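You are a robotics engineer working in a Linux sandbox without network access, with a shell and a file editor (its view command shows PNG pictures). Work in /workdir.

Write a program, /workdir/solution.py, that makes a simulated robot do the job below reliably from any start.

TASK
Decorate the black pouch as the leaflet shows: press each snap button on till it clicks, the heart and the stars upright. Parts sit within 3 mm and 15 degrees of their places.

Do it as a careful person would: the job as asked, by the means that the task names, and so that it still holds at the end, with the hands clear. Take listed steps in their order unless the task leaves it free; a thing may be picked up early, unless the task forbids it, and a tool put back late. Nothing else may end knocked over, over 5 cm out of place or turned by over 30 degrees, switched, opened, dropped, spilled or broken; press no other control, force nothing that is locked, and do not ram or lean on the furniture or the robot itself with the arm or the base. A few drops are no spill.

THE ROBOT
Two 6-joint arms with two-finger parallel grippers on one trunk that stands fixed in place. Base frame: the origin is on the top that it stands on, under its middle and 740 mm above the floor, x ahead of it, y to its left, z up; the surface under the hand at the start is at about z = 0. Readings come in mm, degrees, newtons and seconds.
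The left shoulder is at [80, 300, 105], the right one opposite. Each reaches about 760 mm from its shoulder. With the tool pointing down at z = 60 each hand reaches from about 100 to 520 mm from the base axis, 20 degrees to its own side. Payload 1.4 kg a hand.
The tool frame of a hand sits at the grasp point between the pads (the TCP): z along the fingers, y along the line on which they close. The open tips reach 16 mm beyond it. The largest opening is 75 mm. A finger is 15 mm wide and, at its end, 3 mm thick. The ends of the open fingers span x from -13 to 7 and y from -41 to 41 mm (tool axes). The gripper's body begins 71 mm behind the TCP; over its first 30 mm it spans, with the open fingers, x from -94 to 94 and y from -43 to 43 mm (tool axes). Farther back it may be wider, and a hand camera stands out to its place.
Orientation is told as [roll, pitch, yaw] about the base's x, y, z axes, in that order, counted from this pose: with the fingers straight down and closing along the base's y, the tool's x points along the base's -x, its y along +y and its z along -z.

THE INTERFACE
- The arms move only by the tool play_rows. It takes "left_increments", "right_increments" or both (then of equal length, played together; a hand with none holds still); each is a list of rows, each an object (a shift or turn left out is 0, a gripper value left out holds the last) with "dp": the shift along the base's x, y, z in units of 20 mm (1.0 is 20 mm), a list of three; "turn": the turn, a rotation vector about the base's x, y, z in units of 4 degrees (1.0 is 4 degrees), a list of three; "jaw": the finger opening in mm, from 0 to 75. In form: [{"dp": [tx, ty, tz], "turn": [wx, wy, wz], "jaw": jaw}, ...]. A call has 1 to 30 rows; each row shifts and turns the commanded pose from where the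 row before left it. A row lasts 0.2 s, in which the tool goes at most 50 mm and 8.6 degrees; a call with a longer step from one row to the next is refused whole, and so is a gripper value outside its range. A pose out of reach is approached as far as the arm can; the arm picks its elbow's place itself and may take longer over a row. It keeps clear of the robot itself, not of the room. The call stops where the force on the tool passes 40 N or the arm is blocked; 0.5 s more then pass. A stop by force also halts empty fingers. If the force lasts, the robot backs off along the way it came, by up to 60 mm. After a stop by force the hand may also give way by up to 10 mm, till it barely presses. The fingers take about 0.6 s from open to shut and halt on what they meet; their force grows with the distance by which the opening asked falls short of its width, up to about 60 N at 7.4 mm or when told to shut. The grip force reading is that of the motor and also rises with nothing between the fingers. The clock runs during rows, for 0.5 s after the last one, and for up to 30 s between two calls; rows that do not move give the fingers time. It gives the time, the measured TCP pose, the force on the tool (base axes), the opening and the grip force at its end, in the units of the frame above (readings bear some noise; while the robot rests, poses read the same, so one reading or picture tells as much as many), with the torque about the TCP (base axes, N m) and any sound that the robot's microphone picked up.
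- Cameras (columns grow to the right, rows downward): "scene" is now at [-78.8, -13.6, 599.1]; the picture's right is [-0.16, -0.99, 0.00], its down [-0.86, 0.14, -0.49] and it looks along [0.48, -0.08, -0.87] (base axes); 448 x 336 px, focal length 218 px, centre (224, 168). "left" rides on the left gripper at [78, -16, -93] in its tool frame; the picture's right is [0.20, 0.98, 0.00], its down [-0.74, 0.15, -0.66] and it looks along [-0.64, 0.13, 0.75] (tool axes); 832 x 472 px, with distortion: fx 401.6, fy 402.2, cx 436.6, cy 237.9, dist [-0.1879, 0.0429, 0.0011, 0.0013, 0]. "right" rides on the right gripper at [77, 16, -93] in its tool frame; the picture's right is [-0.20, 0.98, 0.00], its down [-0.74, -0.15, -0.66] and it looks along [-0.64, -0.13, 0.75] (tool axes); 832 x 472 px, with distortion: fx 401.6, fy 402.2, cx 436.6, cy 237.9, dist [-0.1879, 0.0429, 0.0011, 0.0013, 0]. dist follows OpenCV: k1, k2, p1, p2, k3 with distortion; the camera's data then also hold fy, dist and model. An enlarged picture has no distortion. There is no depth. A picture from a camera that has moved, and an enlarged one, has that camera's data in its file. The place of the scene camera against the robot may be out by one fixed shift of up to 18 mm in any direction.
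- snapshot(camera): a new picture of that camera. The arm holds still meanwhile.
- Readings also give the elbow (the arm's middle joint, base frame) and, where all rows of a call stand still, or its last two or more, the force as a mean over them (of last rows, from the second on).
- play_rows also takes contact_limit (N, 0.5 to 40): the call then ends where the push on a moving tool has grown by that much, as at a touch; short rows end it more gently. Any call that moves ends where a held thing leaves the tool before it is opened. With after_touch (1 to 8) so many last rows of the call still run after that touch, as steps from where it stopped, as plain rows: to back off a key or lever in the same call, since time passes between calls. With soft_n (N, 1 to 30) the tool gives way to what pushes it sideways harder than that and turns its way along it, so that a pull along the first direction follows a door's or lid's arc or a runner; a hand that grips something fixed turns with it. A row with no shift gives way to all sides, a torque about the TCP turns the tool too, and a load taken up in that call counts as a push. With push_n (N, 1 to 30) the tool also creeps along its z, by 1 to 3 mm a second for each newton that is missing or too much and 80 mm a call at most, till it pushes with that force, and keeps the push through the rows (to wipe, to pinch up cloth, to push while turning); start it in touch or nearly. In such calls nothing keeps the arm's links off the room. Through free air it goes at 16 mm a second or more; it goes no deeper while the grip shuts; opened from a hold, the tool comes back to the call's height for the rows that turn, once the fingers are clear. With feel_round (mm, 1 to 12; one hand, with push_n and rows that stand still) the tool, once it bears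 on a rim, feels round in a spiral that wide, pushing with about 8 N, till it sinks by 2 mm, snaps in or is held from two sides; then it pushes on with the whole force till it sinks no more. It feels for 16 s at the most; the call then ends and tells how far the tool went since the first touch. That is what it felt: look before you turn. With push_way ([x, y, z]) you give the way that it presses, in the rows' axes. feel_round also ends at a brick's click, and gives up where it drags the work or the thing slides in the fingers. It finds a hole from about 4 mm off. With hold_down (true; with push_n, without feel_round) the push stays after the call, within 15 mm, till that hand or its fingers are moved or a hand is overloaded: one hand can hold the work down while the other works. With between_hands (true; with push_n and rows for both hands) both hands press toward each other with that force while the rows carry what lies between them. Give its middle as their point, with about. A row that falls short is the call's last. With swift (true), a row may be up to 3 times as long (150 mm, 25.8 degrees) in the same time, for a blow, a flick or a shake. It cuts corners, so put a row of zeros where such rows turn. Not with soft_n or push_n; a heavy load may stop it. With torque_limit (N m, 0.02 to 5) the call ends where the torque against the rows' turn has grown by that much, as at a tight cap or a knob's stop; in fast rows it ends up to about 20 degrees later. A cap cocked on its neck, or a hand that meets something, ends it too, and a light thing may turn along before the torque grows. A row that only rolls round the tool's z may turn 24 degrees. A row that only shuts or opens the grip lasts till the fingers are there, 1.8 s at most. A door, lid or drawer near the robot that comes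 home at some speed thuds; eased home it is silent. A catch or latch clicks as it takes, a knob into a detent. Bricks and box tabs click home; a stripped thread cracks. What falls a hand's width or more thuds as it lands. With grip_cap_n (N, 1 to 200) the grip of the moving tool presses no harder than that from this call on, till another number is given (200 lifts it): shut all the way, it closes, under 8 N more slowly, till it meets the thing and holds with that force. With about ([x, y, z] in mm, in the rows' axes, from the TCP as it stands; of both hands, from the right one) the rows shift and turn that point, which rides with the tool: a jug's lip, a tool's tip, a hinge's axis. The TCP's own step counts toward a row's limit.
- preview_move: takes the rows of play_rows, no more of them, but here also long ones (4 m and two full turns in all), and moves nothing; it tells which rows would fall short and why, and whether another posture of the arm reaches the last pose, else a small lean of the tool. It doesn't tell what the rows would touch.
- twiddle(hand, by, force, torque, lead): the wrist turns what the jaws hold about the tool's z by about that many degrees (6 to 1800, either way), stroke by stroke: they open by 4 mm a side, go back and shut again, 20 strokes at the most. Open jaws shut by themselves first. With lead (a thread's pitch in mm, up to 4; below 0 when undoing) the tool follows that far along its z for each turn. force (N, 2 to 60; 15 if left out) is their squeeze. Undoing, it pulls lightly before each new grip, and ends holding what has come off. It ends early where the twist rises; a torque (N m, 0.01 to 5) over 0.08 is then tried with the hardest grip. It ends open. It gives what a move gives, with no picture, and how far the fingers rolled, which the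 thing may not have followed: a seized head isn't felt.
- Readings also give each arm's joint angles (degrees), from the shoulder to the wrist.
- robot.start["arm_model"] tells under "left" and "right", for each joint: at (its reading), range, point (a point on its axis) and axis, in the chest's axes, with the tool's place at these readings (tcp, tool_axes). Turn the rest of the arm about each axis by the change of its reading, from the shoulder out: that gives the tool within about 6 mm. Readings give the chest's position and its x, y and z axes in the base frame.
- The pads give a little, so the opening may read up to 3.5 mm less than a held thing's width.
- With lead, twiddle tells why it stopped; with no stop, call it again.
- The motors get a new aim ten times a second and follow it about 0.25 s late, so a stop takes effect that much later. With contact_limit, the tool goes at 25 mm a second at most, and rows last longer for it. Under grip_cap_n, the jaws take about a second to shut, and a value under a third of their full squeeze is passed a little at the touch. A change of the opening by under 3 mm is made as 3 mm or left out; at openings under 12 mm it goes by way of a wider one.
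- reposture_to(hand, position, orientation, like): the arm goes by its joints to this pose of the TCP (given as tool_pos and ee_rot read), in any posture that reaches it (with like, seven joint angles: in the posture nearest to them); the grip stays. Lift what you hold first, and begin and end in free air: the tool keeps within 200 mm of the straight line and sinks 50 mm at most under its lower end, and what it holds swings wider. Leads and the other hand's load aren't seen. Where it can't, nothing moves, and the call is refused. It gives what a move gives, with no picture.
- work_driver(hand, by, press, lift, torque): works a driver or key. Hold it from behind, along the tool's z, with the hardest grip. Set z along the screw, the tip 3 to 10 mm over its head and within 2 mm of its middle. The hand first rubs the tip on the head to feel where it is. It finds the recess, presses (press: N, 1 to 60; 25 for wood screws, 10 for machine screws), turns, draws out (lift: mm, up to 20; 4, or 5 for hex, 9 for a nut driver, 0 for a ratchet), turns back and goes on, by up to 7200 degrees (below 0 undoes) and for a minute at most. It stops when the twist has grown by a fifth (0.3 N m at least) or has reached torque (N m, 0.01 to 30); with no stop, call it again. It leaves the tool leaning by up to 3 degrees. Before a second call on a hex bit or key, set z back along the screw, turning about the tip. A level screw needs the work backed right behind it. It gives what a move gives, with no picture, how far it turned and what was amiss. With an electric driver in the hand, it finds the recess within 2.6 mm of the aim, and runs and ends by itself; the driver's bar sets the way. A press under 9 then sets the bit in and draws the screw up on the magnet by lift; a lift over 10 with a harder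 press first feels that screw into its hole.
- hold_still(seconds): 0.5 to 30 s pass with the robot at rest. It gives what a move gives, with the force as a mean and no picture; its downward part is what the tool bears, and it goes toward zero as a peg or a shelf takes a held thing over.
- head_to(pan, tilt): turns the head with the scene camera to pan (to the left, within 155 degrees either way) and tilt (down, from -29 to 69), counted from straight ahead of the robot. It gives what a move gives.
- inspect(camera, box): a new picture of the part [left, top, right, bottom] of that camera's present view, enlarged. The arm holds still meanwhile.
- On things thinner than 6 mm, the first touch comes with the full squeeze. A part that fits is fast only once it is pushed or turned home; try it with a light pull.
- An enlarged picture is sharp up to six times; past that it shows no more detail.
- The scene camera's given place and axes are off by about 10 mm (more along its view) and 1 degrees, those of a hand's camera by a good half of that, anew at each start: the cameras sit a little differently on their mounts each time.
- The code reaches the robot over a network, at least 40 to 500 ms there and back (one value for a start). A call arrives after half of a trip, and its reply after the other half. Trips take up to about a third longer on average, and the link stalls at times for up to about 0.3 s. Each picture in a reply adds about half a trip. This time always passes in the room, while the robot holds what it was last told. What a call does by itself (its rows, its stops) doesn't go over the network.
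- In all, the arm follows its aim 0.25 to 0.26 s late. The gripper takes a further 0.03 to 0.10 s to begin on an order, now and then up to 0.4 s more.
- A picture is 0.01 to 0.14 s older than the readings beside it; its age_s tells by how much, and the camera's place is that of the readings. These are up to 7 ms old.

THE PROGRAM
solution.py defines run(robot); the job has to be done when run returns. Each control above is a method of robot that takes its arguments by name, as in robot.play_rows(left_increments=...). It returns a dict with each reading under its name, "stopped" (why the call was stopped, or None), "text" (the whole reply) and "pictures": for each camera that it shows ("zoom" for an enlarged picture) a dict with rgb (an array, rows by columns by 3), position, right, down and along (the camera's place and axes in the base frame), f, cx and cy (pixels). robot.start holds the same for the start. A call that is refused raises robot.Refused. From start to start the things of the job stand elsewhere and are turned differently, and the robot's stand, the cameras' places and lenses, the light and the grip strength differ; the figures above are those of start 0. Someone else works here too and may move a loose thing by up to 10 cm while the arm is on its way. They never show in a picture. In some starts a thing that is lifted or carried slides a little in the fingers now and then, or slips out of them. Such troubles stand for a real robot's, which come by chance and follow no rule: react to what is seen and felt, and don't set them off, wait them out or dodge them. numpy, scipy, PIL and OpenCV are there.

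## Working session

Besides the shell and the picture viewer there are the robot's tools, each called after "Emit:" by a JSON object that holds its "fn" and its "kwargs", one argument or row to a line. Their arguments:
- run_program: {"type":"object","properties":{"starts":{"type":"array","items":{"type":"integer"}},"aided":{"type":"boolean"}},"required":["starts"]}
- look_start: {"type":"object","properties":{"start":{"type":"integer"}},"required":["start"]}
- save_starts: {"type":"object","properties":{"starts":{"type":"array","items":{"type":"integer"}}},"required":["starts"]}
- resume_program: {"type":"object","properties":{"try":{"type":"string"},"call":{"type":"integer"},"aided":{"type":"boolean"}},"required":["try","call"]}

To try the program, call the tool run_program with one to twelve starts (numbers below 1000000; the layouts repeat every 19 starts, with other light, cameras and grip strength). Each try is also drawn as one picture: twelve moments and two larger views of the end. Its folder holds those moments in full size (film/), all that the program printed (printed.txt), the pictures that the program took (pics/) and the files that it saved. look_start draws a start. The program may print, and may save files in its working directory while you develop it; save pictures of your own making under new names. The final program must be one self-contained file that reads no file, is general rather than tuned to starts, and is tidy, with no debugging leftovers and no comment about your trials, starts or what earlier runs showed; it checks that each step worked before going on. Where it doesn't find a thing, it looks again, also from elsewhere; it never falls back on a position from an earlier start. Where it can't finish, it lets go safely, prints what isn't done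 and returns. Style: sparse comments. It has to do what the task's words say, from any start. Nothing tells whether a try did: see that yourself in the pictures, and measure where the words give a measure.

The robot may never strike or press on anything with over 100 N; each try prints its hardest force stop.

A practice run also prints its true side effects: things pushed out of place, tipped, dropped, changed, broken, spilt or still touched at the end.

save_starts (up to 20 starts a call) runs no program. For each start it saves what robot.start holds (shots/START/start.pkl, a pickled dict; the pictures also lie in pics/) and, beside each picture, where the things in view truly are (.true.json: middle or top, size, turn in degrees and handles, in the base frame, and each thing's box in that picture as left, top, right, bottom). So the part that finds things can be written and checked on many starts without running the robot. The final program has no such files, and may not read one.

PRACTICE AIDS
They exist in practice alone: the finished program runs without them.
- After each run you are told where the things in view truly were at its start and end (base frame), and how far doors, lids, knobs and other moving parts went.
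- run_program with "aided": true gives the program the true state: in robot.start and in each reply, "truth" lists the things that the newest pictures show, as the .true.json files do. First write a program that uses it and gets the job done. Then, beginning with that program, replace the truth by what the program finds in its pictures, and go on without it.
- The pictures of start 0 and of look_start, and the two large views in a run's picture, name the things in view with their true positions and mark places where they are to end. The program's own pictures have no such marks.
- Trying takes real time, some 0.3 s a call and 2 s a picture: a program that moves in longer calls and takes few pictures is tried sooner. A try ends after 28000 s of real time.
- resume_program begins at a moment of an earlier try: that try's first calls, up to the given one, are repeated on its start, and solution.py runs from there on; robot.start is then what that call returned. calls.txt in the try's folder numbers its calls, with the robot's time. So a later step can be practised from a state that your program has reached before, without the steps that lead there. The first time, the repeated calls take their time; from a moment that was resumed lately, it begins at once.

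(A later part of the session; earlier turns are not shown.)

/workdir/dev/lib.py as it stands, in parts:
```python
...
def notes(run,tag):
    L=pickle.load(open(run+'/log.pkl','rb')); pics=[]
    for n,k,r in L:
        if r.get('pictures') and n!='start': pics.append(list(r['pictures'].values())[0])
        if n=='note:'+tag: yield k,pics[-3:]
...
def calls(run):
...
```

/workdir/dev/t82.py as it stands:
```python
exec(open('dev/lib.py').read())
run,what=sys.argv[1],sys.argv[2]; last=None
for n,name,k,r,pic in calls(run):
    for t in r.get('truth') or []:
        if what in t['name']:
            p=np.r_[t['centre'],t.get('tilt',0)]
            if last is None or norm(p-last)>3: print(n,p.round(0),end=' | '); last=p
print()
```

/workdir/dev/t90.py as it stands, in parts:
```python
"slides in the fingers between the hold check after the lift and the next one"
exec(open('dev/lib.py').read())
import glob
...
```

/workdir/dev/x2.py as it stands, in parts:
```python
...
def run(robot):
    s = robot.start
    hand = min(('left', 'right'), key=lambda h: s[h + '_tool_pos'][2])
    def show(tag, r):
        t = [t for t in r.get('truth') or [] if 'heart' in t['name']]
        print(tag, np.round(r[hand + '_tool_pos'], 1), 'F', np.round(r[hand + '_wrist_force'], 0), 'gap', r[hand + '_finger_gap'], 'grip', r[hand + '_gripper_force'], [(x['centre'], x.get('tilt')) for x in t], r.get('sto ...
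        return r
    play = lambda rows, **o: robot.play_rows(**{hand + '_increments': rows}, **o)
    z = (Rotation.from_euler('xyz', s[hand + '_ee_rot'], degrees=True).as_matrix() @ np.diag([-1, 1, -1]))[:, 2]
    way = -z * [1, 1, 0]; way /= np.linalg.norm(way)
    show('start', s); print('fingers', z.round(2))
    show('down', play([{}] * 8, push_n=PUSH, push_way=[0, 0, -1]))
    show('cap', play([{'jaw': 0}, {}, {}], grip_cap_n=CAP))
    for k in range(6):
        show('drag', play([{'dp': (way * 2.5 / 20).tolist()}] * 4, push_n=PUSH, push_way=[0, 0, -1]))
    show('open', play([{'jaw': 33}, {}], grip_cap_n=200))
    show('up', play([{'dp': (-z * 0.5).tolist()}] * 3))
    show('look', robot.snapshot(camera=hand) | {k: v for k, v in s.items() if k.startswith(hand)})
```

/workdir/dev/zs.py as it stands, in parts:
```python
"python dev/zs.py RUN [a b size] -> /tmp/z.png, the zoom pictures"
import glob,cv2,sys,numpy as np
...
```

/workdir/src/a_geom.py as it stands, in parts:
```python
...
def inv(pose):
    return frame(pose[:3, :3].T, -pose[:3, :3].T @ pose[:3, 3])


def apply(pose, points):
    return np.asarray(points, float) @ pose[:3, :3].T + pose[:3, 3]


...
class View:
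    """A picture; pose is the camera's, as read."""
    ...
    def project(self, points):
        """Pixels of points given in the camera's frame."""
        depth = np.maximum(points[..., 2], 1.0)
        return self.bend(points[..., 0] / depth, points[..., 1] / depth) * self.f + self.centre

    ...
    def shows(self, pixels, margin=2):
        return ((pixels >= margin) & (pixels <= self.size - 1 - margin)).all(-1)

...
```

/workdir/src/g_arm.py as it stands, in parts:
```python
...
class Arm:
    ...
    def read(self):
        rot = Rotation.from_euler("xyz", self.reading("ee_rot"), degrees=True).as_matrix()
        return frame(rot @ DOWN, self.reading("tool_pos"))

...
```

Emit:
{"fn": "run_program", "kwargs": {
  "starts": [1,2,4,5,6,7,9,10,11,12],
  "aided": true
}}

```text
start 1: the program ran to its end; ended at 451 s after 229 calls; force stops 0; side effects: none; picture: runs/050_start1/film.png
truly, at the start (base frame, mm): leather pouch middle [338.0, 126.0, 7.0], turned -178.0 degrees; round snap button middle [167.0, 286.0, 8.0], turned 18.0 degrees; star snap button middle [464.0, 343.0, 6.0], turned 117.0 degrees; round snap button middle [178.0, -242.0, 8.0], turned 53.0 degrees; round snap button middle [416.0, -251.0, 8.0], turned -63.0 degrees; heart snap button middle [186.0, -121.0, 7.0], turned -93.0 degrees; star snap button middle [410.0, -92.0, 6.0], turned 109.0 degrees; spare snap button middle [318.0, 324.0, 17.0], turned -90.0 degrees; button board middle [295.0, 280.0, 6.0], turned -90.0 degrees; button board middle [295.0, -160.0, 6.0], turned -90.0 degrees; suede tassel middle [649.0, -270.0, 305.0], turned -96.0 degrees; suede tassel middle [649.0, -360.0, 305.0], turned -91.0 degrees; suede tassel middle [649.0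, -450.0, 305.0], turned -86.0 degrees; leaflet middle [586.0, -1.0, 133.0], turned -88.0 degrees; scrap tray middle [215.0, -665.0, 11.0], turned -90.0 degrees
truly, at the end (base frame, mm): leather pouch middle [338.0, 126.0, 7.0], turned -178.0 degrees; round snap button middle [261.0, 10.0, 8.0], turned 23.0 degrees; round snap button middle [181.0, -27.0, 5.0], turned -170.0 degrees; round snap button middle [178.0, -242.0, 8.0], turned 53.0 degrees; round snap button middle [416.0, -251.0, 8.0], turned -63.0 degrees; heart snap button middle [338.0, 124.0, 22.0], turned -179.0 degrees; star snap button middle [410.0, -92.0, 6.0], turned 109.0 degrees; round snap button middle [317.0, -20.0, 8.0], turned 10.0 degrees; button board middle [295.0, 280.0, 6.0], turned -90.0 degrees; leaflet middle [586.0, -1.0, 133.0], turned -88.0 degrees; spare snap button middle [318.0, -160.0, 17.0], turned -90.0 degrees; button board middle [295.0, -160.0, 6.0], turned -90.0 degrees; scrap tray middle [215.0, -665.0, 11.0], turned -90.0 degrees
seated [0] drops 3

start 2: the program ran to its end; ended at 1494 s after 795 calls; force stops 0; side effects: none; picture: runs/050_start2/film.png
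truly, at the start (base frame, mm): leather pouch middle [255.0, 210.0, 7.0], turned -90.0 degrees; round snap button middle [119.0, 223.0, 8.0], turned -94.0 degrees; star snap button middle [105.0, 458.0, 6.0], turned 108.0 degrees; round snap button middle [360.0, 456.0, 8.0], turned -10.0 degrees; round snap button middle [337.0, 362.0, 8.0], turned 116.0 degrees; round snap button middle [350.0, -108.0, 8.0], turned -175.0 degrees; heart snap button middle [154.0, 15.0, 7.0], turned 6.0 degrees; star snap button middle [143.0, -77.0, 6.0], turned -124.0 degrees; round snap button middle [115.0, 145.0, 8.0], turned 79.0 degrees; leaflet middle [520.0, 243.0, 133.0], turned -89.0 degrees; button board middle [245.0, 430.0, 6.0], turned -90.0 degrees; suede tassel middle [599.0, -300.0, 305.0], turned -86.0 degrees; suede tassel middle [599.0, -210.0, 305.0], turned -91.0 degrees; suede tassel middle [599.0, -120.0, 305.0], turned -96.0 degrees; spare snap button middle [268.0, -10.0, 17.0], turned -90.0 degrees; scrap tray middle [165.0, -515.0, 11.0], turned -90.0 degrees
truly, at the end (base frame, mm): leather pouch middle [255.0, 210.0, 7.0], turned -90.0 degrees; round snap button middle [119.0, 223.0, 8.0], turned -94.0 degrees; round snap button middle [360.0, 456.0, 8.0], turned -10.0 degrees; round snap button middle [337.0, 362.0, 8.0], turned 116.0 degrees; round snap button middle [260.0, 539.0, 8.0], turned -6.0 degrees; round snap button middle [350.0, -108.0, 8.0], turned -175.0 degrees; round snap button middle [337.0, -4.0, 8.0], turned 17.0 degrees; heart snap button middle [243.0, 119.0, 23.0], turned -105.0 degrees; star snap button middle [143.0, -77.0, 6.0], turned -124.0 degrees; round snap button middle [115.0, 145.0, 8.0], turned 79.0 degrees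; button board middle [245.0, 430.0, 6.0], turned -90.0 degrees; spare snap button middle [268.0, 474.0, 17.0], turned -90.0 degrees; scrap tray middle [165.0, -515.0, 11.0], turned -90.0 degrees; spare snap button middle [268.0, -10.0, 17.0], turned -90.0 degrees; button board middle [245.0, -10.0, 6.0], turned -90.0 degrees; leaflet middle [520.0, 243.0, 133.0], turned -89.0 degrees
seated [] drops 2

start 4: the program ran to its end; ended at 543 s after 282 calls; force stops 0; side effects: none; picture: runs/050_start4/film.png
truly, at the start (base frame, mm): leather pouch middle [305.0, 160.0, 7.0], turned -90.0 degrees; star snap button middle [423.0, 239.0, 6.0], turned 178.0 degrees; round snap button middle [392.0, 400.0, 8.0], turned 75.0 degrees; round snap button middle [414.0, 295.0, 8.0], turned 15.0 degrees; button board middle [295.0, 380.0, 6.0], turned -90.0 degrees; spare snap button middle [318.0, 424.0, 17.0], turned -90.0 degrees; leaflet middle [566.0, 135.0, 133.0], turned -94.0 degrees; button board middle [295.0, -60.0, 6.0], turned -90.0 degrees; suede tassel middle [649.0, -260.0, 305.0], turned -91.0 degrees; suede tassel middle [649.0, -350.0, 305.0], turned -86.0 degrees; suede tassel middle [649.0, -170.0, 305.0], turned -96.0 degrees; scrap tray middle [215.0, -565.0, 11.0], turned -90.0 degrees
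truly, at the end (base frame, mm): leather pouch middle [305.0, 160.0, 7.0], turned -90.0 degrees; round snap button middle [141.0, 178.0, 8.0], turned 83.0 degrees; heart snap button middle [398.0, -317.0, 13.0], turned 176.0 degrees; star snap button middle [105.0, 103.0, 6.0], turned 44.0 degrees; round snap button middle [207.0, -97.0, 8.0], turned 82.0 degrees; spare snap button middle [318.0, -60.0, 17.0], turned -90.0 degrees; button board middle [295.0, -60.0, 6.0], turned -90.0 degrees; scrap tray middle [215.0, -565.0, 11.0], turned -90.0 degrees; suede tassel middle [649.0, -260.0, 305.0], turned -91.0 degrees; suede tassel middle [649.0, -350.0, 305.0], turned -86.0 degrees; suede tassel middle [649.0, -170.0, 305.0], turned -96.0 degrees; button board middle [295.0, 380.0, 6.0], turned -90.0 degrees
seated [] drops 1

start 5: the program ran to its end; ended at 995 s after 497 calls; force stops 0; side effects: none; picture: runs/050_start5/film.png
truly, at the start (base frame, mm): leather pouch middle [305.0, -40.0, 7.0], turned -90.0 degrees; round snap button middle [180.0, 17.0, 8.0], turned 18.0 degrees; star snap button middle [411.0, -7.0, 6.0], turned 50.0 degrees; round snap button middle [411.0, -58.0, 8.0], turned 132.0 degrees; round snap button middle [210.0, 279.0, 8.0], turned 152.0 degrees; round snap button middle [81.0, 111.0, 8.0], turned 132.0 degrees; round snap button middle [416.0, -150.0, 8.0], turned 22.0 degrees; round snap button middle [209.0, -152.0, 8.0], turned 116.0 degrees; heart snap button middle [423.0, -228.0, 7.0], turned 61.0 degrees; star snap button middle [83.0, -134.0, 6.0], turned 127.0 degrees; round snap button middle [161.0, -33.0, 8.0], turned -36.0 degrees; spare snap button middle [318.0, -260.0, 17.0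], turned -90.0 degrees; spare snap button middle [318.0, 224.0, 17.0], turned -90.0 degrees; button board middle [295.0, -260.0, 6.0], turned -90.0 degrees; button board middle [295.0, 180.0, 6.0], turned -90.0 degrees; leaflet middle [567.0, -14.0, 133.0], turned -90.0 degrees
truly, at the end (base frame, mm): leather pouch middle [305.0, -40.0, 7.0], turned -90.0 degrees; round snap button middle [180.0, 17.0, 8.0], turned 18.0 degrees; star snap button middle [411.0, -7.0, 6.0], turned 50.0 degrees; round snap button middle [411.0, -58.0, 8.0], turned 132.0 degrees; round snap button middle [81.0, 111.0, 8.0], turned 132.0 degrees; round snap button middle [416.0, -150.0, 8.0], turned 22.0 degrees; round snap button middle [209.0, -152.0, 8.0], turned 116.0 degrees; heart snap button middle [316.0, -245.0, 25.0], turned -171.0 degrees; star snap button middle [83.0, -134.0, 6.0], turned 127.0 degrees; round snap button middle [161.0, -33.0, 8.0], turned -36.0 degrees; button board middle [295.0, 180.0, 6.0], turned -90.0 degrees; button board middle [295.0, -260.0, 6.0], turned -90.0 degrees; leaflet middle [567.0, -14.0, 133.0], turned -90.0 degrees; scrap tray middle [215.0, -765.0, 11.0], turned -90.0 degrees
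seated [] drops 2

start 6: the program ran to its end; ended at 1106 s after 580 calls; force stops 0; side effects: none; picture: runs/050_start6/film.png
truly, at the start (base frame, mm): leather pouch middle [346.0, 88.0, 7.0], turned -95.0 degrees; round snap button middle [149.0, 209.0, 8.0], turned -162.0 degrees; star snap button middle [387.0, 399.0, 6.0], turned 74.0 degrees; round snap button middle [401.0, 307.0, 8.0], turned 105.0 degrees; round snap button middle [170.0, -71.0, 8.0], turned -4.0 degrees; round snap button middle [122.0, -18.0, 8.0], turned 62.0 degrees; heart snap button middle [463.0, -141.0, 7.0], turned 111.0 degrees; star snap button middle [201.0, 183.0, 6.0], turned 153.0 degrees; round snap button middle [216.0, -116.0, 8.0], turned -45.0 degrees; spare snap button middle [318.0, 374.0, 17.0], turned -90.0 degrees; button board middle [295.0, 330.0, 6.0], turned -90.0 degrees; leaflet middle [557.0, 131.0, 133.0], turned -95.0 degrees; spare snap button middle [318.0, -110.0, 17.0], turned -90.0 degrees; button board middle [295.0, -110.0, 6.0], turned -90.0 degrees; suede tassel middle [649.0, -310.0, 305.0], turned -91.0 degrees; suede tassel middle [649.0, -220.0, 305.0], turned -96.0 degrees
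truly, at the end (base frame, mm): leather pouch middle [346.0, 88.0, 7.0], turned -95.0 degrees; round snap button middle [149.0, 209.0, 8.0], turned -162.0 degrees; star snap button middle [387.0, 399.0, 6.0], turned 74.0 degrees; round snap button middle [215.0, 413.0, 8.0], turned -93.0 degrees; round snap button middle [401.0, 307.0, 8.0], turned 105.0 degrees; round snap button middle [170.0, -71.0, 8.0], turned -4.0 degrees; round snap button middle [122.0, -18.0, 8.0], turned 62.0 degrees; heart snap button middle [289.0, 8.0, 21.0], turned 153.0 degrees; star snap button middle [201.0, 183.0, 6.0], turned 153.0 degrees; round snap button middle [216.0, -116.0, 8.0], turned -45.0 degrees; spare snap button middle [318.0, 374.0, 17.0], turned -90.0 degrees; button board middle [295.0, 330.0, 6.0], turned -90.0 degrees; leaflet middle [557.0, 131.0, 133.0], turned -95.0 degrees; spare snap button middle [318.0, -110.0, 17.0], turned -90.0 degrees; button board middle [295.0, -110.0, 6.0], turned -90.0 degrees
seated [] drops 3

start 7: the program ran to its end; ended at 863 s after 398 calls; force stops 0; side effects: none; picture: runs/050_start7/film.png
truly, at the start (base frame, mm): leather pouch middle [305.0, 160.0, 7.0], turned -90.0 degrees; round snap button middle [376.0, 304.0, 8.0], turned 40.0 degrees; star snap button middle [272.0, 295.0, 12.0], turned 5.0 degrees; round snap button middle [184.0, 479.0, 8.0], turned -67.0 degrees; round snap button middle [407.0, 109.0, 8.0], turned 107.0 degrees; round snap button middle [444.0, 242.0, 8.0], turned -115.0 degrees; round snap button middle [407.0, -103.0, 8.0], turned 111.0 degrees; heart snap button middle [473.0, -142.0, 7.0], turned 113.0 degrees; star snap button middle [182.0, 109.0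, 6.0], turned -131.0 degrees; round snap button middle [375.0, -190.0, 8.0], turned 114.0 degrees; button board middle [287.0, 381.0, 6.0], turned -86.0 degrees; leaflet middle [587.0, 115.0, 133.0], turned -90.0 degrees; spare snap button middle [318.0, -60.0, 17.0], turned -90.0 degrees; button board middle [295.0, -60.0, 6.0], turned -90.0 degrees; suede tassel middle [649.0, -170.0, 305.0], turned -96.0 degrees
truly, at the end (base frame, mm): leather pouch middle [305.0, 160.0, 7.0], turned -90.0 degrees; round snap button middle [376.0, 304.0, 8.0], turned 40.0 degrees; star snap button middle [272.0, 295.0, 12.0], turned 5.0 degrees; round snap button middle [196.0, 403.0, 8.0], turned -10.0 degrees; round snap button middle [407.0, 109.0, 8.0], turned 107.0 degrees; round snap button middle [444.0, 242.0, 8.0], turned -115.0 degrees; round snap button middle [407.0, -103.0, 8.0], turned 111.0 degrees; heart snap button middle [287.0, 29.0, 7.0], turned 126.0 degrees; star snap button middle [182.0, 109.0, 6.0], turned -131.0 degrees; round snap button middle [375.0, -190.0, 8.0], turned 114.0 degrees; button board middle [299.0, -59.0, 6.0], turned -90.0 degrees; spare snap button middle [321.0, -59.0, 17.0], turned -90.0 degrees; leaflet middle [587.0, 115.0, 133.0], turned -90.0 degrees; button board middle [287.0, 381.0, 6.0], turned -86.0 degrees; spare snap button middle [306.0, 426.0, 17.0], turned -86.0 degrees
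seated [] drops 3

start 9: the program ran to its end; ended at 421 s after 244 calls; force stops 0; side effects: none; picture: runs/050_start9/film.png
truly, at the start (base frame, mm): leather pouch middle [305.0, 60.0, 7.0], turned -90.0 degrees; star snap button middle [396.0, 228.0, 6.0], turned -25.0 degrees; round snap button middle [139.0, 136.0, 8.0], turned 41.0 degrees; round snap button middle [69.0, 148.0, 8.0], turned 43.0 degrees; round snap button middle [398.0, 183.0, 8.0], turned -7.0 degrees; round snap button middle [422.0, -60.0, 8.0], turned -22.0 degrees; round snap button middle [352.0, -261.0, 8.0], turned 120.0 degrees; heart snap button middle [183.0, -126.0, 7.0], turned 14.0 degrees; star snap button middle [397.0, -126.0, 6.0], turned 57.0 degrees; spare snap button middle [318.0, 324.0, 17.0], turned -90.0 degrees; button board middle [295.0, 280.0, 6.0], turned -90.0 degrees; button board middle [295.0, -160.0, 6.0], turned -90.0 degrees; leaflet middle [572.0, 129.0, 133.0], turned -88.0 degrees; suede tassel middle [649.0, -270.0, 305.0], turned -96.0 degrees; suede tassel middle [649.0, -360.0, 305.0], turned -91.0 degrees; suede tassel middle [649.0, -450.0, 305.0], turned -86.0 degrees
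truly, at the end (base frame, mm): leather pouch middle [305.0, 60.0, 7.0], turned -90.0 degrees; round snap button middle [435.0, 15.0, 8.0], turned -148.0 degrees; star snap button middle [396.0, 228.0, 6.0], turned -25.0 degrees; round snap button middle [139.0, 136.0, 8.0], turned 41.0 degrees; round snap button middle [69.0, 148.0, 8.0], turned 43.0 degrees; round snap button middle [398.0, 183.0, 8.0], turned -7.0 degrees; round snap button middle [422.0, -60.0, 8.0], turned -22.0 degrees; heart snap button middle [307.0, 60.0, 22.0], turned -91.0 degrees; star snap button middle [397.0, -126.0, 6.0], turned 57.0 degrees; button board middle [295.0, -160.0, 6.0], turned -90.0 degrees; button board middle [295.0, 280.0, 6.0], turned -90.0 degrees; leaflet middle [572.0, 129.0, 133.0], turned -88.0 degrees; spare snap button middle [318.0, 324.0, 17.0], turned -90.0 degrees
seated [0] drops 3

start 10: the program ran to its end; ended at 1650 s after 787 calls; force stops 0; side effects: none; picture: runs/050_start10/film.png
truly, at the start (base frame, mm): leather pouch middle [328.0, -41.0, 7.0], turned 180.0 degrees; round snap button middle [264.0, 67.0, 8.0], turned 20.0 degrees; star snap button middle [166.0, -20.0, 6.0], turned -131.0 degrees; round snap button middle [334.0, 292.0, 8.0], turned -145.0 degrees; round snap button middle [403.0, 112.0, 8.0], turned -152.0 degrees; round snap button middle [424.0, 223.0, 8.0], turned -19.0 degrees; round snap button middle [154.0, 54.0, 8.0], turned -154.0 degrees; round snap button middle [398.0, -325.0, 8.0], turned -41.0 degrees; heart snap button middle [369.0, -144.0, 7.0], turned -123.0 degrees; star snap button middle [275.0, -148.0, 6.0], turned -8.0 degrees; round snap button middle [149.0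, -191.0, 8.0], turned 165.0 degrees; spare snap button middle [318.0, -260.0, 17.0], turned -90.0 degrees; spare snap button middle [318.0, 224.0, 17.0], turned -90.0 degrees; button board middle [295.0, -260.0, 6.0], turned -90.0 degrees; button board middle [295.0, 180.0, 6.0], turned -90.0 degrees; suede tassel middle [649.0, -370.0, 305.0], turned -96.0 degrees
truly, at the end (base frame, mm): leather pouch middle [328.0, -41.0, 7.0], turned 180.0 degrees; star snap button middle [166.0, -20.0, 6.0], turned -131.0 degrees; round snap button middle [424.0, 223.0, 8.0], turned -19.0 degrees; round snap button middle [154.0, 54.0, 8.0], turned -154.0 degrees; round snap button middle [398.0, -325.0, 8.0], turned -41.0 degrees; heart snap button middle [356.0, -240.0, 7.0], turned 4.0 degrees; star snap button middle [275.0, -148.0, 6.0], turned -8.0 degrees; round snap button middle [149.0, -191.0, 8.0], turned 165.0 degrees; button board middle [295.0, 180.0, 6.0], turned -90.0 degrees; button board middle [295.0, -260.0, 6.0], turned -90.0 degrees; spare snap button middle [318.0, -260.0, 17.0], turned -90.0 degrees; scrap tray middle [215.0, -765.0, 11.0], turned -90.0 degrees
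seated [] drops 2

start 11: the program ran to its end; ended at 1004 s after 435 calls; force stops 0; side effects: none; picture: runs/050_start11/film.png
truly, at the start (base frame, mm): leather pouch middle [365.0, 142.0, 7.0], turned -85.0 degrees; star snap button middle [371.0, 483.0, 6.0], turned 34.0 degrees; round snap button middle [265.0, 520.0, 8.0], turned 111.0 degrees; round snap button middle [235.0, 256.0, 8.0], turned 106.0 degrees; round snap button middle [215.0, 116.0, 8.0], turned -129.0 degrees; round snap button middle [177.0, -21.0, 8.0], turned 105.0 degrees; heart snap button middle [138.0, 98.0, 7.0], turned -162.0 degrees; star snap button middle [392.0, -11.0, 6.0], turned 105.0 degrees; round snap button middle [62.0, -79.0, 8.0], turned 87.0 degrees; spare snap button middle [318.0, 424.0, 17.0], turned -90.0 degrees; spare snap button middle [318.0, -60.0, 17.0], turned -90.0 degrees; button board middle [295.0, -60.0, 6.0], turned -90.0 degrees; button board middle [295.0, 380.0, 6.0], turned -90.0 degrees; suede tassel middle [649.0, -170.0, 305.0], turned -96.0 degrees; leaflet middle [573.0, 103.0, 133.0], turned -93.0 degrees
truly, at the end (base frame, mm): leather pouch middle [366.0, 142.0, 7.0], turned -85.0 degrees; round snap button middle [456.0, 358.0, 8.0], turned -160.0 degrees; round snap button middle [235.0, 256.0, 8.0], turned 106.0 degrees; round snap button middle [210.0, 108.0, 5.0], turned -87.0 degrees; round snap button middle [177.0, -21.0, 8.0], turned 105.0 degrees; heart snap button middle [368.0, 143.0, 22.0], turned -85.0 degrees; star snap button middle [392.0, -11.0, 6.0], turned 105.0 degrees; round snap button middle [62.0, -79.0, 8.0], turned 87.0 degrees; leaflet middle [573.0, 103.0, 133.0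], turned -93.0 degrees; spare snap button middle [318.0, -60.0, 17.0], turned -90.0 degrees; button board middle [295.0, -60.0, 6.0], turned -90.0 degrees; button board middle [295.0, 380.0, 6.0], turned -90.0 degrees; spare snap button middle [318.0, 424.0, 17.0], turned -90.0 degrees
seated [0] drops 3

start 12: the program ran to its end; ended at 908 s after 467 calls; force stops 0; side effects: none; picture: runs/050_start12/film.png
truly, at the start (base frame, mm): leather pouch middle [255.0, 60.0, 7.0], turned -90.0 degrees; round snap button middle [152.0, 271.0, 8.0], turned 70.0 degrees; star snap button middle [343.0, 380.0, 6.0], turned 136.0 degrees; round snap button middle [145.0, 48.0, 8.0], turned -89.0 degrees; round snap button middle [345.0, 446.0, 8.0], turned 143.0 degrees; round snap button middle [461.0, -195.0, 8.0], turned -84.0 degrees; round snap button middle [96.0, 90.0, 8.0], turned 151.0 degrees; heart snap button middle [228.0, -270.0, 7.0], turned -175.0 degrees; star snap button middle [45.0, -78.0, 6.0], turned -18.0 degrees; round snap button middle [100.0, -14.0, 8.0], turned -10.0 degrees; leaflet middle [505.0, 180.0, 133.0], turned -98.0 degrees; spare snap button middle [268.0, 324.0, 17.0], turned -90.0 degrees; button board middle [245.0, 280.0, 6.0], turned -90.0 degrees; button board middle [245.0, -160.0, 6.0], turned -90.0 degrees; suede tassel middle [599.0, -270.0, 305.0], turned -96.0 degrees; suede tassel middle [599.0, -360.0, 305.0], turned -91.0 degrees
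truly, at the end (base frame, mm): leather pouch middle [256.0, 60.0, 7.0], turned -90.0 degrees; round snap button middle [152.0, 271.0, 8.0], turned 70.0 degrees; star snap button middle [343.0, 380.0, 6.0], turned 136.0 degrees; round snap button middle [327.0, 199.0, 8.0], turned 101.0 degrees; round snap button middle [145.0, 48.0, 8.0], turned -89.0 degrees; round snap button middle [461.0, -195.0, 8.0], turned -84.0 degrees; round snap button middle [96.0, 90.0, 8.0], turned 151.0 degrees; heart snap button middle [258.0, 60.0, 22.0], turned -90.0 degrees; star snap button middle [45.0, -78.0, 6.0], turned -18.0 degrees; round snap button middle [100.0, -14.0, 8.0], turned -10.0 degrees; button board middle [245.0, 280.0, 6.0], turned -90.0 degrees; button board middle [245.0, -160.0, 6.0], turned -90.0 degrees; leaflet middle [505.0, 180.0, 133.0], turned -98.0 degrees; scrap tray middle [165.0, -665.0, 11.0], turned -90.0 degrees
seated [0] drops 3
```

```bash
cd /workdir
for s in 1 2 4 5 6 7 9 10 11 12; do echo "== $s"; python dev/t82.py runs/050_start$s heart | sed 's/\. */ /g; s/\[ */[/g' | tr '|' '\n' | awk '{gsub(/[][]/," "); if ($4<26 && $4!=15 && $4!=16&& $4!=17&& $4!=18 && $4!=19 && $4!=20) printf "%s:(%s,%s,%s;%s) ",$1,$2,$3,$4,$5}'; echo; python dev/rep.py runs/050_start$s 0 9999 setback | cut -c1-70 | sed 's/setback 0//' | tr '\n' ';'; echo; done
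```

```text
== 1
1:(186,-121,7;18) 54:(190,-112,7;18) 72:(165,52,8;90) 109:(132,47,7;24) 110:(138,42,7;18) 134:(156,-70,7;180) 159:(309,-337,23;105) 160:(308,-338,13;104) 161:(310,-337,12;97) 179:(306,-337,23;97) 185:(130,-56,14;54) 186:(134,-54,7;18) 216:(338,125,25;0) 223:(338,124,22;1) :(,,;) 
54  dropped on purpose;72  dropped on purpose;134  dropped on purpose;
== 2
1:(154,15,7;18) 39:(164,68,7;180) 60:(154,81,9;172) 61:(153,81,7;180) 85:(48,114,23;109) 87:(51,112,12;97) 104:(49,112,13;104) 107:(71,112,7;19) 123:(243,119,23;160) :(,,;) 
39  dropped on purpose;123  dropped on purpose;401  no loose heart button is to be seen;609  no loose heart button is to be seen;795  no loose heart button is to be seen;795  no loose heart button is to be seen;795  no loose heart button is to be seen;795  no loose heart button is to be seen;795  no loose heart button is to be seen;795  no loose heart button is to be seen;795  no loose heart button is to be seen;
== 4
14:(417,0,7;18) 45:(385,67,12;97) 93:(397,78,7;180) 121:(331,-331,25;166) 122:(331,-331,11;166) 123:(333,-328,7;180) 142:(333,-264,25;153) 143:(334,-264,11;153) 144:(337,-265,7;180) 162:(400,-330,25;112) 164:(402,-344,7;180) 182:(401,-345,8;176) 190:(397,-326,12;97) 212:(398,-317,13;81) :(,,;) 
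45  dropped on purpose;57  no hand can get at the heart button;67  no hand can get at the heart button;201  the heart button doesn't lie as it did;222  the heart button doesn't lie as it did;233  the heart button doesn't lie as it did;245  the heart button doesn't lie as it did;256  the heart button doesn't lie as it did;268  the heart button doesn't lie as it did;280  the heart button doesn't lie as it did;
== 5
1:(423,-228,7;18) 40:(369,-298,7;18) 61:(316,-245,25;122) :(,,;) 
40  dropped on purpose;61  dropped on purpose;187  no loose heart button is to be seen;364  no loose heart button is to be seen;497  no loose heart button is to be seen;497  no loose heart button is to be seen;497  no loose heart button is to be seen;497  no loose heart button is to be seen;497  no loose heart button is to be seen;497  no loose heart button is to be seen;497  no loose heart button is to be seen;
== 6
1:(463,-141,7;18) 50:(459,-137,7;18) 64:(423,-75,7;14) 65:(412,-56,7;18) 82:(410,-58,14;17) 86:(219,-224,7;18) 122:(289,8,21;180) :(,,;) 
50  dropped on purpose;66  the heart button doesn't lie as it did;86  dropped on purpose;122  dropped on purpose;303  no loose heart button is to be seen;445  no loose heart button is to be seen;580  no loose heart button is to be seen;580  no loose heart button is to be seen;580  no loose heart button is to be seen;580  no loose heart button is to be seen;580  no loose heart button is to be seen;580  no loose heart button is to be seen;580  no loose heart button is to be seen;
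== 7
1:(473,-142,7;18) 52:(233,-112,7;18) 86:(228,-75,7;180) 116:(349,-285,23;152) 117:(349,-285,11;152) 118:(349,-281,7;180) 141:(418,-325,7;180) 164:(347,-281,13;111) 165:(350,-279,12;97) 178:(358,-272,13;77) 179:(341,-285,7;180) 197:(351,-284,13;111) 198:(354,-285,12;97) 207:(363,-292,13;80) 208:(360,-290,12;97) 221:(358,-290,23;97) 227:(160,-44,12;54) 228:(161,-38,7;18) 253:(287,29,7;18) :(,,;) 
52  dropped on purpose;62  the right hand has met something;86  dropped on purpose;253  dropped on purpose;268  the left hand has met something;288  the left hand has met something;304  the right hand has met something;316  the right hand has met something;328  the right hand has met something;346  the left hand has met something;368  the left hand has met something;383  the right hand has met something;395  the right hand has met something;
== 9
1:(183,-126,7;18) 48:(222,-67,7;18) 69:(215,107,7;180) 99:(214,105,14;178) 100:(216,108,22;179) 105:(294,-350,22;108) 106:(295,-351,13;108) 107:(297,-350,12;97) 132:(296,-349,24;97) 138:(120,-72,12;50) 139:(122,-67,7;18) 166:(207,37,7;180) 188:(85,69,12;97) 203:(84,70,24;98) 209:(152,67,12;50) 210:(153,72,7;18) 237:(307,60,22;1) :(,,;) 
48  dropped on purpose;69  dropped on purpose;166  dropped on purpose;
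== 10
1:(369,-144,7;18) 49:(378,-183,8;97) 81:(486,-322,21;55) 82:(488,-322,9;55) 83:(475,-318,7;18) 106:(356,-240,7;180) :(,,;) 
31 STOP None;31  the right arm fell short of a pose;49  dropped on purpose;106  dropped on purpose;343  no loose heart button is to be seen;568  no loose heart button is to be seen;787  no loose heart button is to be seen;787  no loose heart button is to be seen;787  no loose heart button is to be seen;787  no loose heart button is to be seen;787  no loose heart button is to be seen;787  no loose heart button is to be seen;787  no loose heart button is to be seen;
== 11
1:(138,98,7;18) 40:(207,77,7;180) 52:(208,76,8;174) 59:(245,174,11;157) 60:(244,172,7;180) 82:(133,-105,12;97) 110:(132,-106,23;97) 116:(149,35,13;53) 117:(153,35,7;18) 210:(169,-99,21;50) 211:(170,-101,12;49) 212:(169,-97,7;18) 239:(169,143,7;180) 372:(108,105,13;112) 373:(111,104,12;97) 396:(111,104,13;94) 397:(111,105,25;94) 403:(246,176,13;54) 404:(242,173,7;18) 429:(368,143,22;0) :(,,;) 
40  dropped on purpose;142  dropped on purpose;179  the heart button doesn't lie as it did;239  dropped on purpose;
== 12
1:(228,-270,7;18) 49:(261,-286,7;180) 74:(389,-278,12;97) 99:(388,-278,21;98) 106:(3,-140,13;53) 107:(-1,-141,7;18) 131:(367,-78,7;180) 150:(390,-262,7;180) 171:(318,-344,24;152) 172:(317,-344,12;152) 173:(320,-340,7;180) 195:(390,-281,12;97) 212:(391,-291,13;80) 213:(389,-271,7;180) 234:(389,-274,8;178) 235:(389,-275,13;178) 236:(391,-273,22;178) 243:(391,-279,12;97) 259:(390,-291,13;79) 260:(390,-287,12;97) 286:(-4,-137,7;18) 311:(326,-337,7;180) 334:(390,-277,12;97) 355:(386,-278,21;97) 362:(0,-137,13;52) 363:(-4,-137,7;18) 381:(-3,-137,21;16) 388:(138,-68,7;18) 411:(263,60,25;19) 412:(265,61,24;35) 427:(105,-63,11;32) 428:(105,-62,7;18) 461:(258,60,22;1) :(,,;) 
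49  dropped on purpose;131  dropped on purpose;311  dropped on purpose;
```

```bash
cd /workdir && cat dev/lib.py | head -40; cat > dev/t91.py <<'E'
"python dev/t91.py RUN a b : crops of the wide hand pictures round the true heart"
exec(open('dev/lib.py').read())
ims=[]
for spec in sys.argv[1:]:
    run,a,b=spec.split(':'); got=0; truth=None
    for n,name,k,r,pic in calls('runs/'+run):
        if name=='snapshot' and int(a)<=n<=int(b) and k['camera']!='scene':
            t=[t for t in r.get('truth') or [] if 'heart' in t['name']]
            if not t: continue
            p=r['pictures'][k['camera']]; v=View({**p,'rgb':pic}) if 'rgb' not in p else View(p)
            px=v.project(apply(inv(v.pose),np.array(t[0]['centre'],float)))
            if not v.shows(px[None],10)[0]: continue
            im=cv2.getRectSubPix(np.asarray(v.rgb,np.uint8),(230,230),tuple(map(float,px)))[...,::-1].copy(); cv2.putText(im,f'{run[4:]} {n}',(2,12),0,.45,(0,0,255),1); ims.append(im); got+=1
            if got==6: break
    while len(ims)%6: ims.append(np.zeros((230,230,3),np.uint8))
cv2.imwrite('/tmp/z.png',np.vstack([np.hstack(ims[k:k+6]) for k in range(0,len(ims),6)]))
E
python dev/t91.py 050_start2:123:400 050_start6:122:400 050_start10:106:400 046_start8:46:300 046_start12:68:300
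```

```text
import pickle,glob,sys,time,json
for f in sorted(glob.glob('src/[a-w]_*.py')): exec(open(f).read())
np.set_printoptions(precision=2, suppress=True, linewidth=200)
def read_pose(r,h): return frame(Rotation.from_euler('xyz',r[h+'_ee_rot'],degrees=True).as_matrix()@DOWN,r[h+'_tool_pos'])
def notes(run,tag):
    L=pickle.load(open(run+'/log.pkl','rb')); pics=[]
    for n,k,r in L:
        if r.get('pictures') and n!='start': pics.append(list(r['pictures'].values())[0])
        if n=='note:'+tag: yield k,pics[-3:]
def overlay(v,pts,size=320,centre=None,half=None,text=''):
    px=v.project(pts); c=(px.max(0)+px.min(0))/2 if centre is None else centre; half=half or np.ptp(px,axis=0).max()*.65
    s=size/2/half; M=np.array([[s,0,size/2-s*c[0]],[0,s,size/2-s*c[1]]])
    im=cv2.warpAffine(v.rgb[...,::-1].astype(np.uint8),M,(size,size),flags=cv2.INTER_LINEAR)
    for a in px*s+M[:,2]: cv2.circle(im,tuple((a*16).round().astype(int).tolist()),14,(0,255,0) if 'star' in text or 'red' in text or 'heart' in text else (0,0,255),-1,cv2.LINE_AA,4)
    cv2.putText(im,text,(2,12),0,.42,(255,255,255),3); cv2.putText(im,text,(2,12),0,.42,(0,0,0),1); return im
def sheet(ims,cols,out='pics/a.png'):
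    ims=list(ims)+[np.zeros_like(ims[0])]*(-len(ims)%cols)
    cv2.imwrite(out,np.vstack([np.hstack(ims[i:i+cols]) for i in range(0,len(ims),cols)]))
def truth_of(s):
    "all things known for a layout, from the saved starts and survey runs"
    out=[]
    def add(ts):
        for t in ts:
            if not any(o['name']==t['name'] and norm(np.array(o['centre'])-t['centre'])<8 for o in out): out.append(t)
    for f in glob.glob(f'shots/{s%19}/pics/*.true.json'): add(json.load(open(f))['things'])
    for f in glob.glob(f'runs/01[789]_start{s%19}/log.pkl'):
        for n,k,r in pickle.load(open(f,'rb')): add(r.get('truth') or [])
    return out
def calls(run):
    "yield (n, name, args, reply, last picture)"
    L=pickle.load(open(run+'/log.pkl','rb')); n=0; pic=None
    for name,k,r in L[1:]:
        if not name.startswith('note'):
            n+=1
            if r.get('pictures'): pic=list(r['pictures'].values())[0]
        yield n,name,k,r,pic
```

View /tmp/z.png

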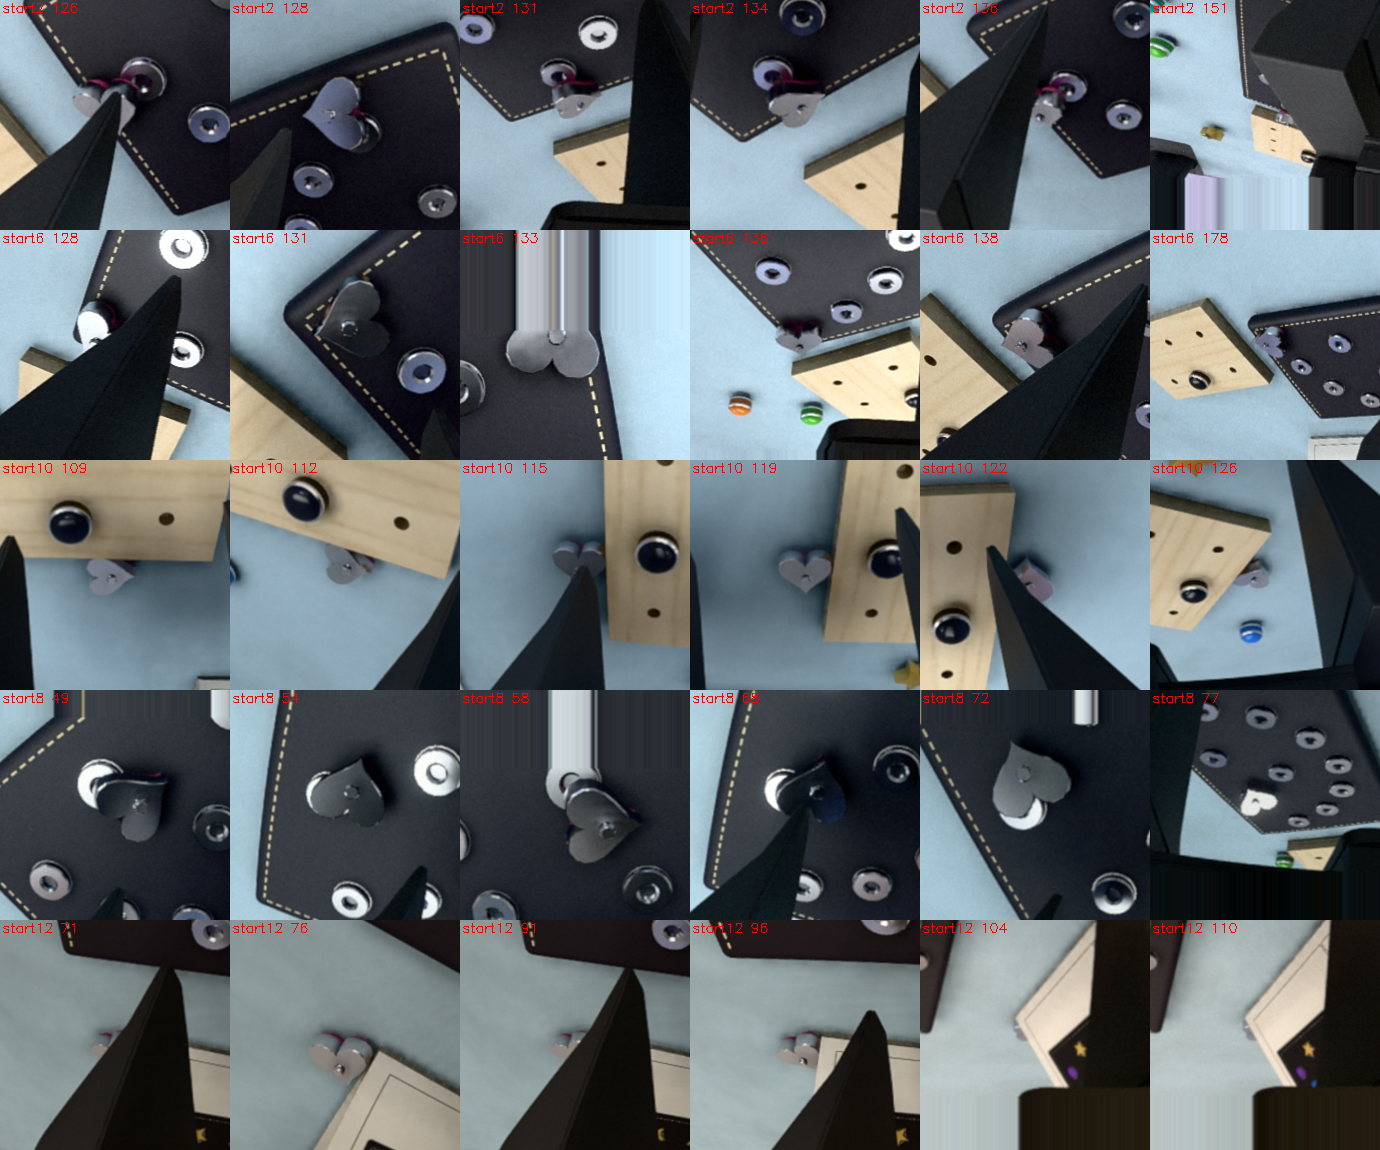

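```bash
cd /workdir && grep -n -A12 "^def grid" src/a_geom.py; grep -n -A50 "^class View" src/a_geom.py; grep -n -A45 "^def fit_outline" src/a_geom.py; grep -n -A6 "^def on_plane" src/a_geom.py;  grep -n -A14 "def open_table" src/f_room.py; grep -n -A8 "def behind_fingers" src/c_finger.py
```

```text
192:def grid(middle, half, step, height):
193-    x = np.arange(-half[0], half[0] + step / 2, step) + middle[0]
194-    y = np.arange(-half[1], half[1] + step / 2, step) + middle[1]
195-    xx, yy = np.meshgrid(x, y)
196-    return np.dstack([xx, yy, np.full_like(xx, height)])
197-
198-
199-def peaks(profiles):
200-    """Place (in samples, between them too) and height of each row's maximum."""
201-    rows = np.arange(len(profiles))
202-    best = profiles.argmax(1)
203-    at = np.clip(best, 1, profiles.shape[1] - 2)
204-    a, b, c = (profiles[rows, at + k] for k in (-1, 0, 1))
146:class View:
147-    """A picture; pose is the camera's, as read."""
148-
149-    def __init__(self, pic):
150-        self.rgb = np.asarray(pic["rgb"], np.float32)
151-        self.grey = self.rgb.mean(2)
152-        axes = np.c_[pic["right"], pic["down"], pic["along"]]
153-        self.pose = frame(Rotation.from_matrix(axes).as_matrix(), pic["position"])
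154-        self.f = np.array([pic["f"], pic.get("fy", pic["f"])], float)
155-        self.centre = np.array([pic["cx"], pic["cy"]], float) - 0.5
156-        self.dist = np.asarray(pic.get("dist", np.zeros(5)), float)
157-        self.size = np.array(self.grey.shape[::-1])
158-
159-    def bend(self, x, y):
160-        k1, k2, p1, p2, k3 = self.dist
161-        r2 = x * x + y * y
162-        gain = 1 + r2 * (k1 + r2 * (k2 + r2 * k3))
163-        return np.stack([x * gain + 2 * p1 * x * y + p2 * (r2 + 2 * x * x),
164-                         y * gain + 2 * p2 * x * y + p1 * (r2 + 2 * y * y)], -1)
165-
166-    def project(self, points):
167-        """Pixels of points given in the camera's frame."""
168-        depth = np.maximum(points[..., 2], 1.0)
169-        return self.bend(points[..., 0] / depth, points[..., 1] / depth) * self.f + self.centre
170-
171-    def rays(self, pixels):
172-        goal = (np.asarray(pixels, float) - self.centre) / self.f
173-        xy = goal.copy()
174-        for _ in range(25 if self.dist.any() else 0):
175-            xy += goal - self.bend(xy[..., 0], xy[..., 1])
176-        return np.concatenate([xy, np.ones_like(xy[..., :1])], -1)
177-
178-    def shows(self, pixels, margin=2):
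179-        return ((pixels >= margin) & (pixels <= self.size - 1 - margin)).all(-1)
180-
181-    def sample(self, image, pixels):
182-        at = np.clip(pixels, -9, 9999).astype(np.float32)
183-        return cv2.remap(image, at[..., 0], at[..., 1], cv2.INTER_LINEAR, borderMode=cv2.BORDER_REPLICATE)
184-
185-
186-def on_plane(camera, rays, height):
187-    """Where rays of a camera meet the plane z = height of the frame that its pose is given in."""
188-    way = rays @ camera[:3, :3].T
189-    return camera[:3, 3] + way * ((height - camera[2, 3]) / np.minimum(way[..., 2:], -1e-6))
190-
191-
192-def grid(middle, half, step, height):
193-    x = np.arange(-half[0], half[0] + step / 2, step) + middle[0]
194-    y = np.arange(-half[1], half[1] + step / 2, step) + middle[1]
195-    xx, yy = np.meshgrid(x, y)
196-    return np.dstack([xx, yy, np.full_like(xx, height)])
236:def fit_outline(view, image, pose, outline, reaches, spread, least, prior=None):
237-    """Move a thing (posed in the camera's frame) till its outline lies on edges. Gives the share that does."""
238-    prior = pose if prior is None else prior
239-    for reach in reaches:
240-        points, normals = outline(pose)
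241-        if len(points) < 12:
242-            return pose, 0.0
243-        found, seen, scale = find_edges(view, image, pose, points, normals, reach, least)
244-        if seen.sum() < 10:
245-            return pose, 0.0
246-
247-        def misses(x):
248-            return ((view.project(apply(prior @ nudge(x), points[seen])) - found[seen]) * normals[seen]).sum(1) / scale
249-
250-        x = settle(misses, twist(inv(prior) @ pose), spread, 0.2 * reach, 3)
251-        pose = prior @ nudge(x)
252-    return pose, (np.abs(misses(x)) < max(0.25, 0.8 / scale)).sum() / len(points)
253-
254-
255-def picture_normals(view, pose, points, along, outward):
256-    here = view.project(apply(pose, points))
257-    way = unit(view.project(apply(pose, points + 0.1 * along)) - here)
258-    normals = np.c_[way[:, 1], -way[:, 0]]
259-    out = view.project(apply(pose, points + 0.1 * outward)) - here
260-    return normals * np.where((normals * out).sum(1) < 0, -1, 1)[:, None]
261-
186:def on_plane(camera, rays, height):
187-    """Where rays of a camera meet the plane z = height of the frame that its pose is given in."""
188-    way = rays @ camera[:3, :3].T
189-    return camera[:3, 3] + way * ((height - camera[2, 3]) / np.minimum(way[..., 2:], -1e-6))
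190-
191-
192-def grid(middle, half, step, height):
133:    def open_table(self, place):
134-        """Whether a place that a camera sees is on the mat, and not a picture on the leaflet."""
135-        if self.leaflet is None:
136-            return True
137-        x, y, _ = apply(inv(self.leaflet), place)
138-        pictured = x > 0 and abs(y) < LEAFLET_HALF + 5 + 0.45 * x
139-        return place @ self.wall[0] < self.wall[1] and self.at(self.outside, place) < 30 and not pictured
140-
141-    def dark_places(self):
142-        """Where the pouch may be, the likeliest first."""
143-        share = cv2.blur((self.dark & self.table).astype(np.float32), (21, 21))
144-        share = cv2.GaussianBlur(share, (0, 0), 5)
145-        top = (share == ndimage.maximum_filter(share, 25)) & (share > 0.25)
146-        return [place for place in self.cells[top][np.argsort(-share[top])] if self.open_table(place)][:4]
35:def behind_fingers(view, tool, gap, pixels, margin):
36-    """At which pixels a finger may hide, within margin (pixels), what lies between the pads."""
37-    covered = np.zeros(len(pixels), bool)
38-    for side in (-1, 1):
39-        if side * inv(tool)[1, 3] < gap / 2 - 4:
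40-            continue
41-        corners = view.project(apply(tool, finger(np.r_[FINGER_END, FINGER_ROOT], gap, side)))
42-        hull = corners[hull_of(corners)]
43-        way = unit(np.roll(hull, -1, 0) - hull)
```

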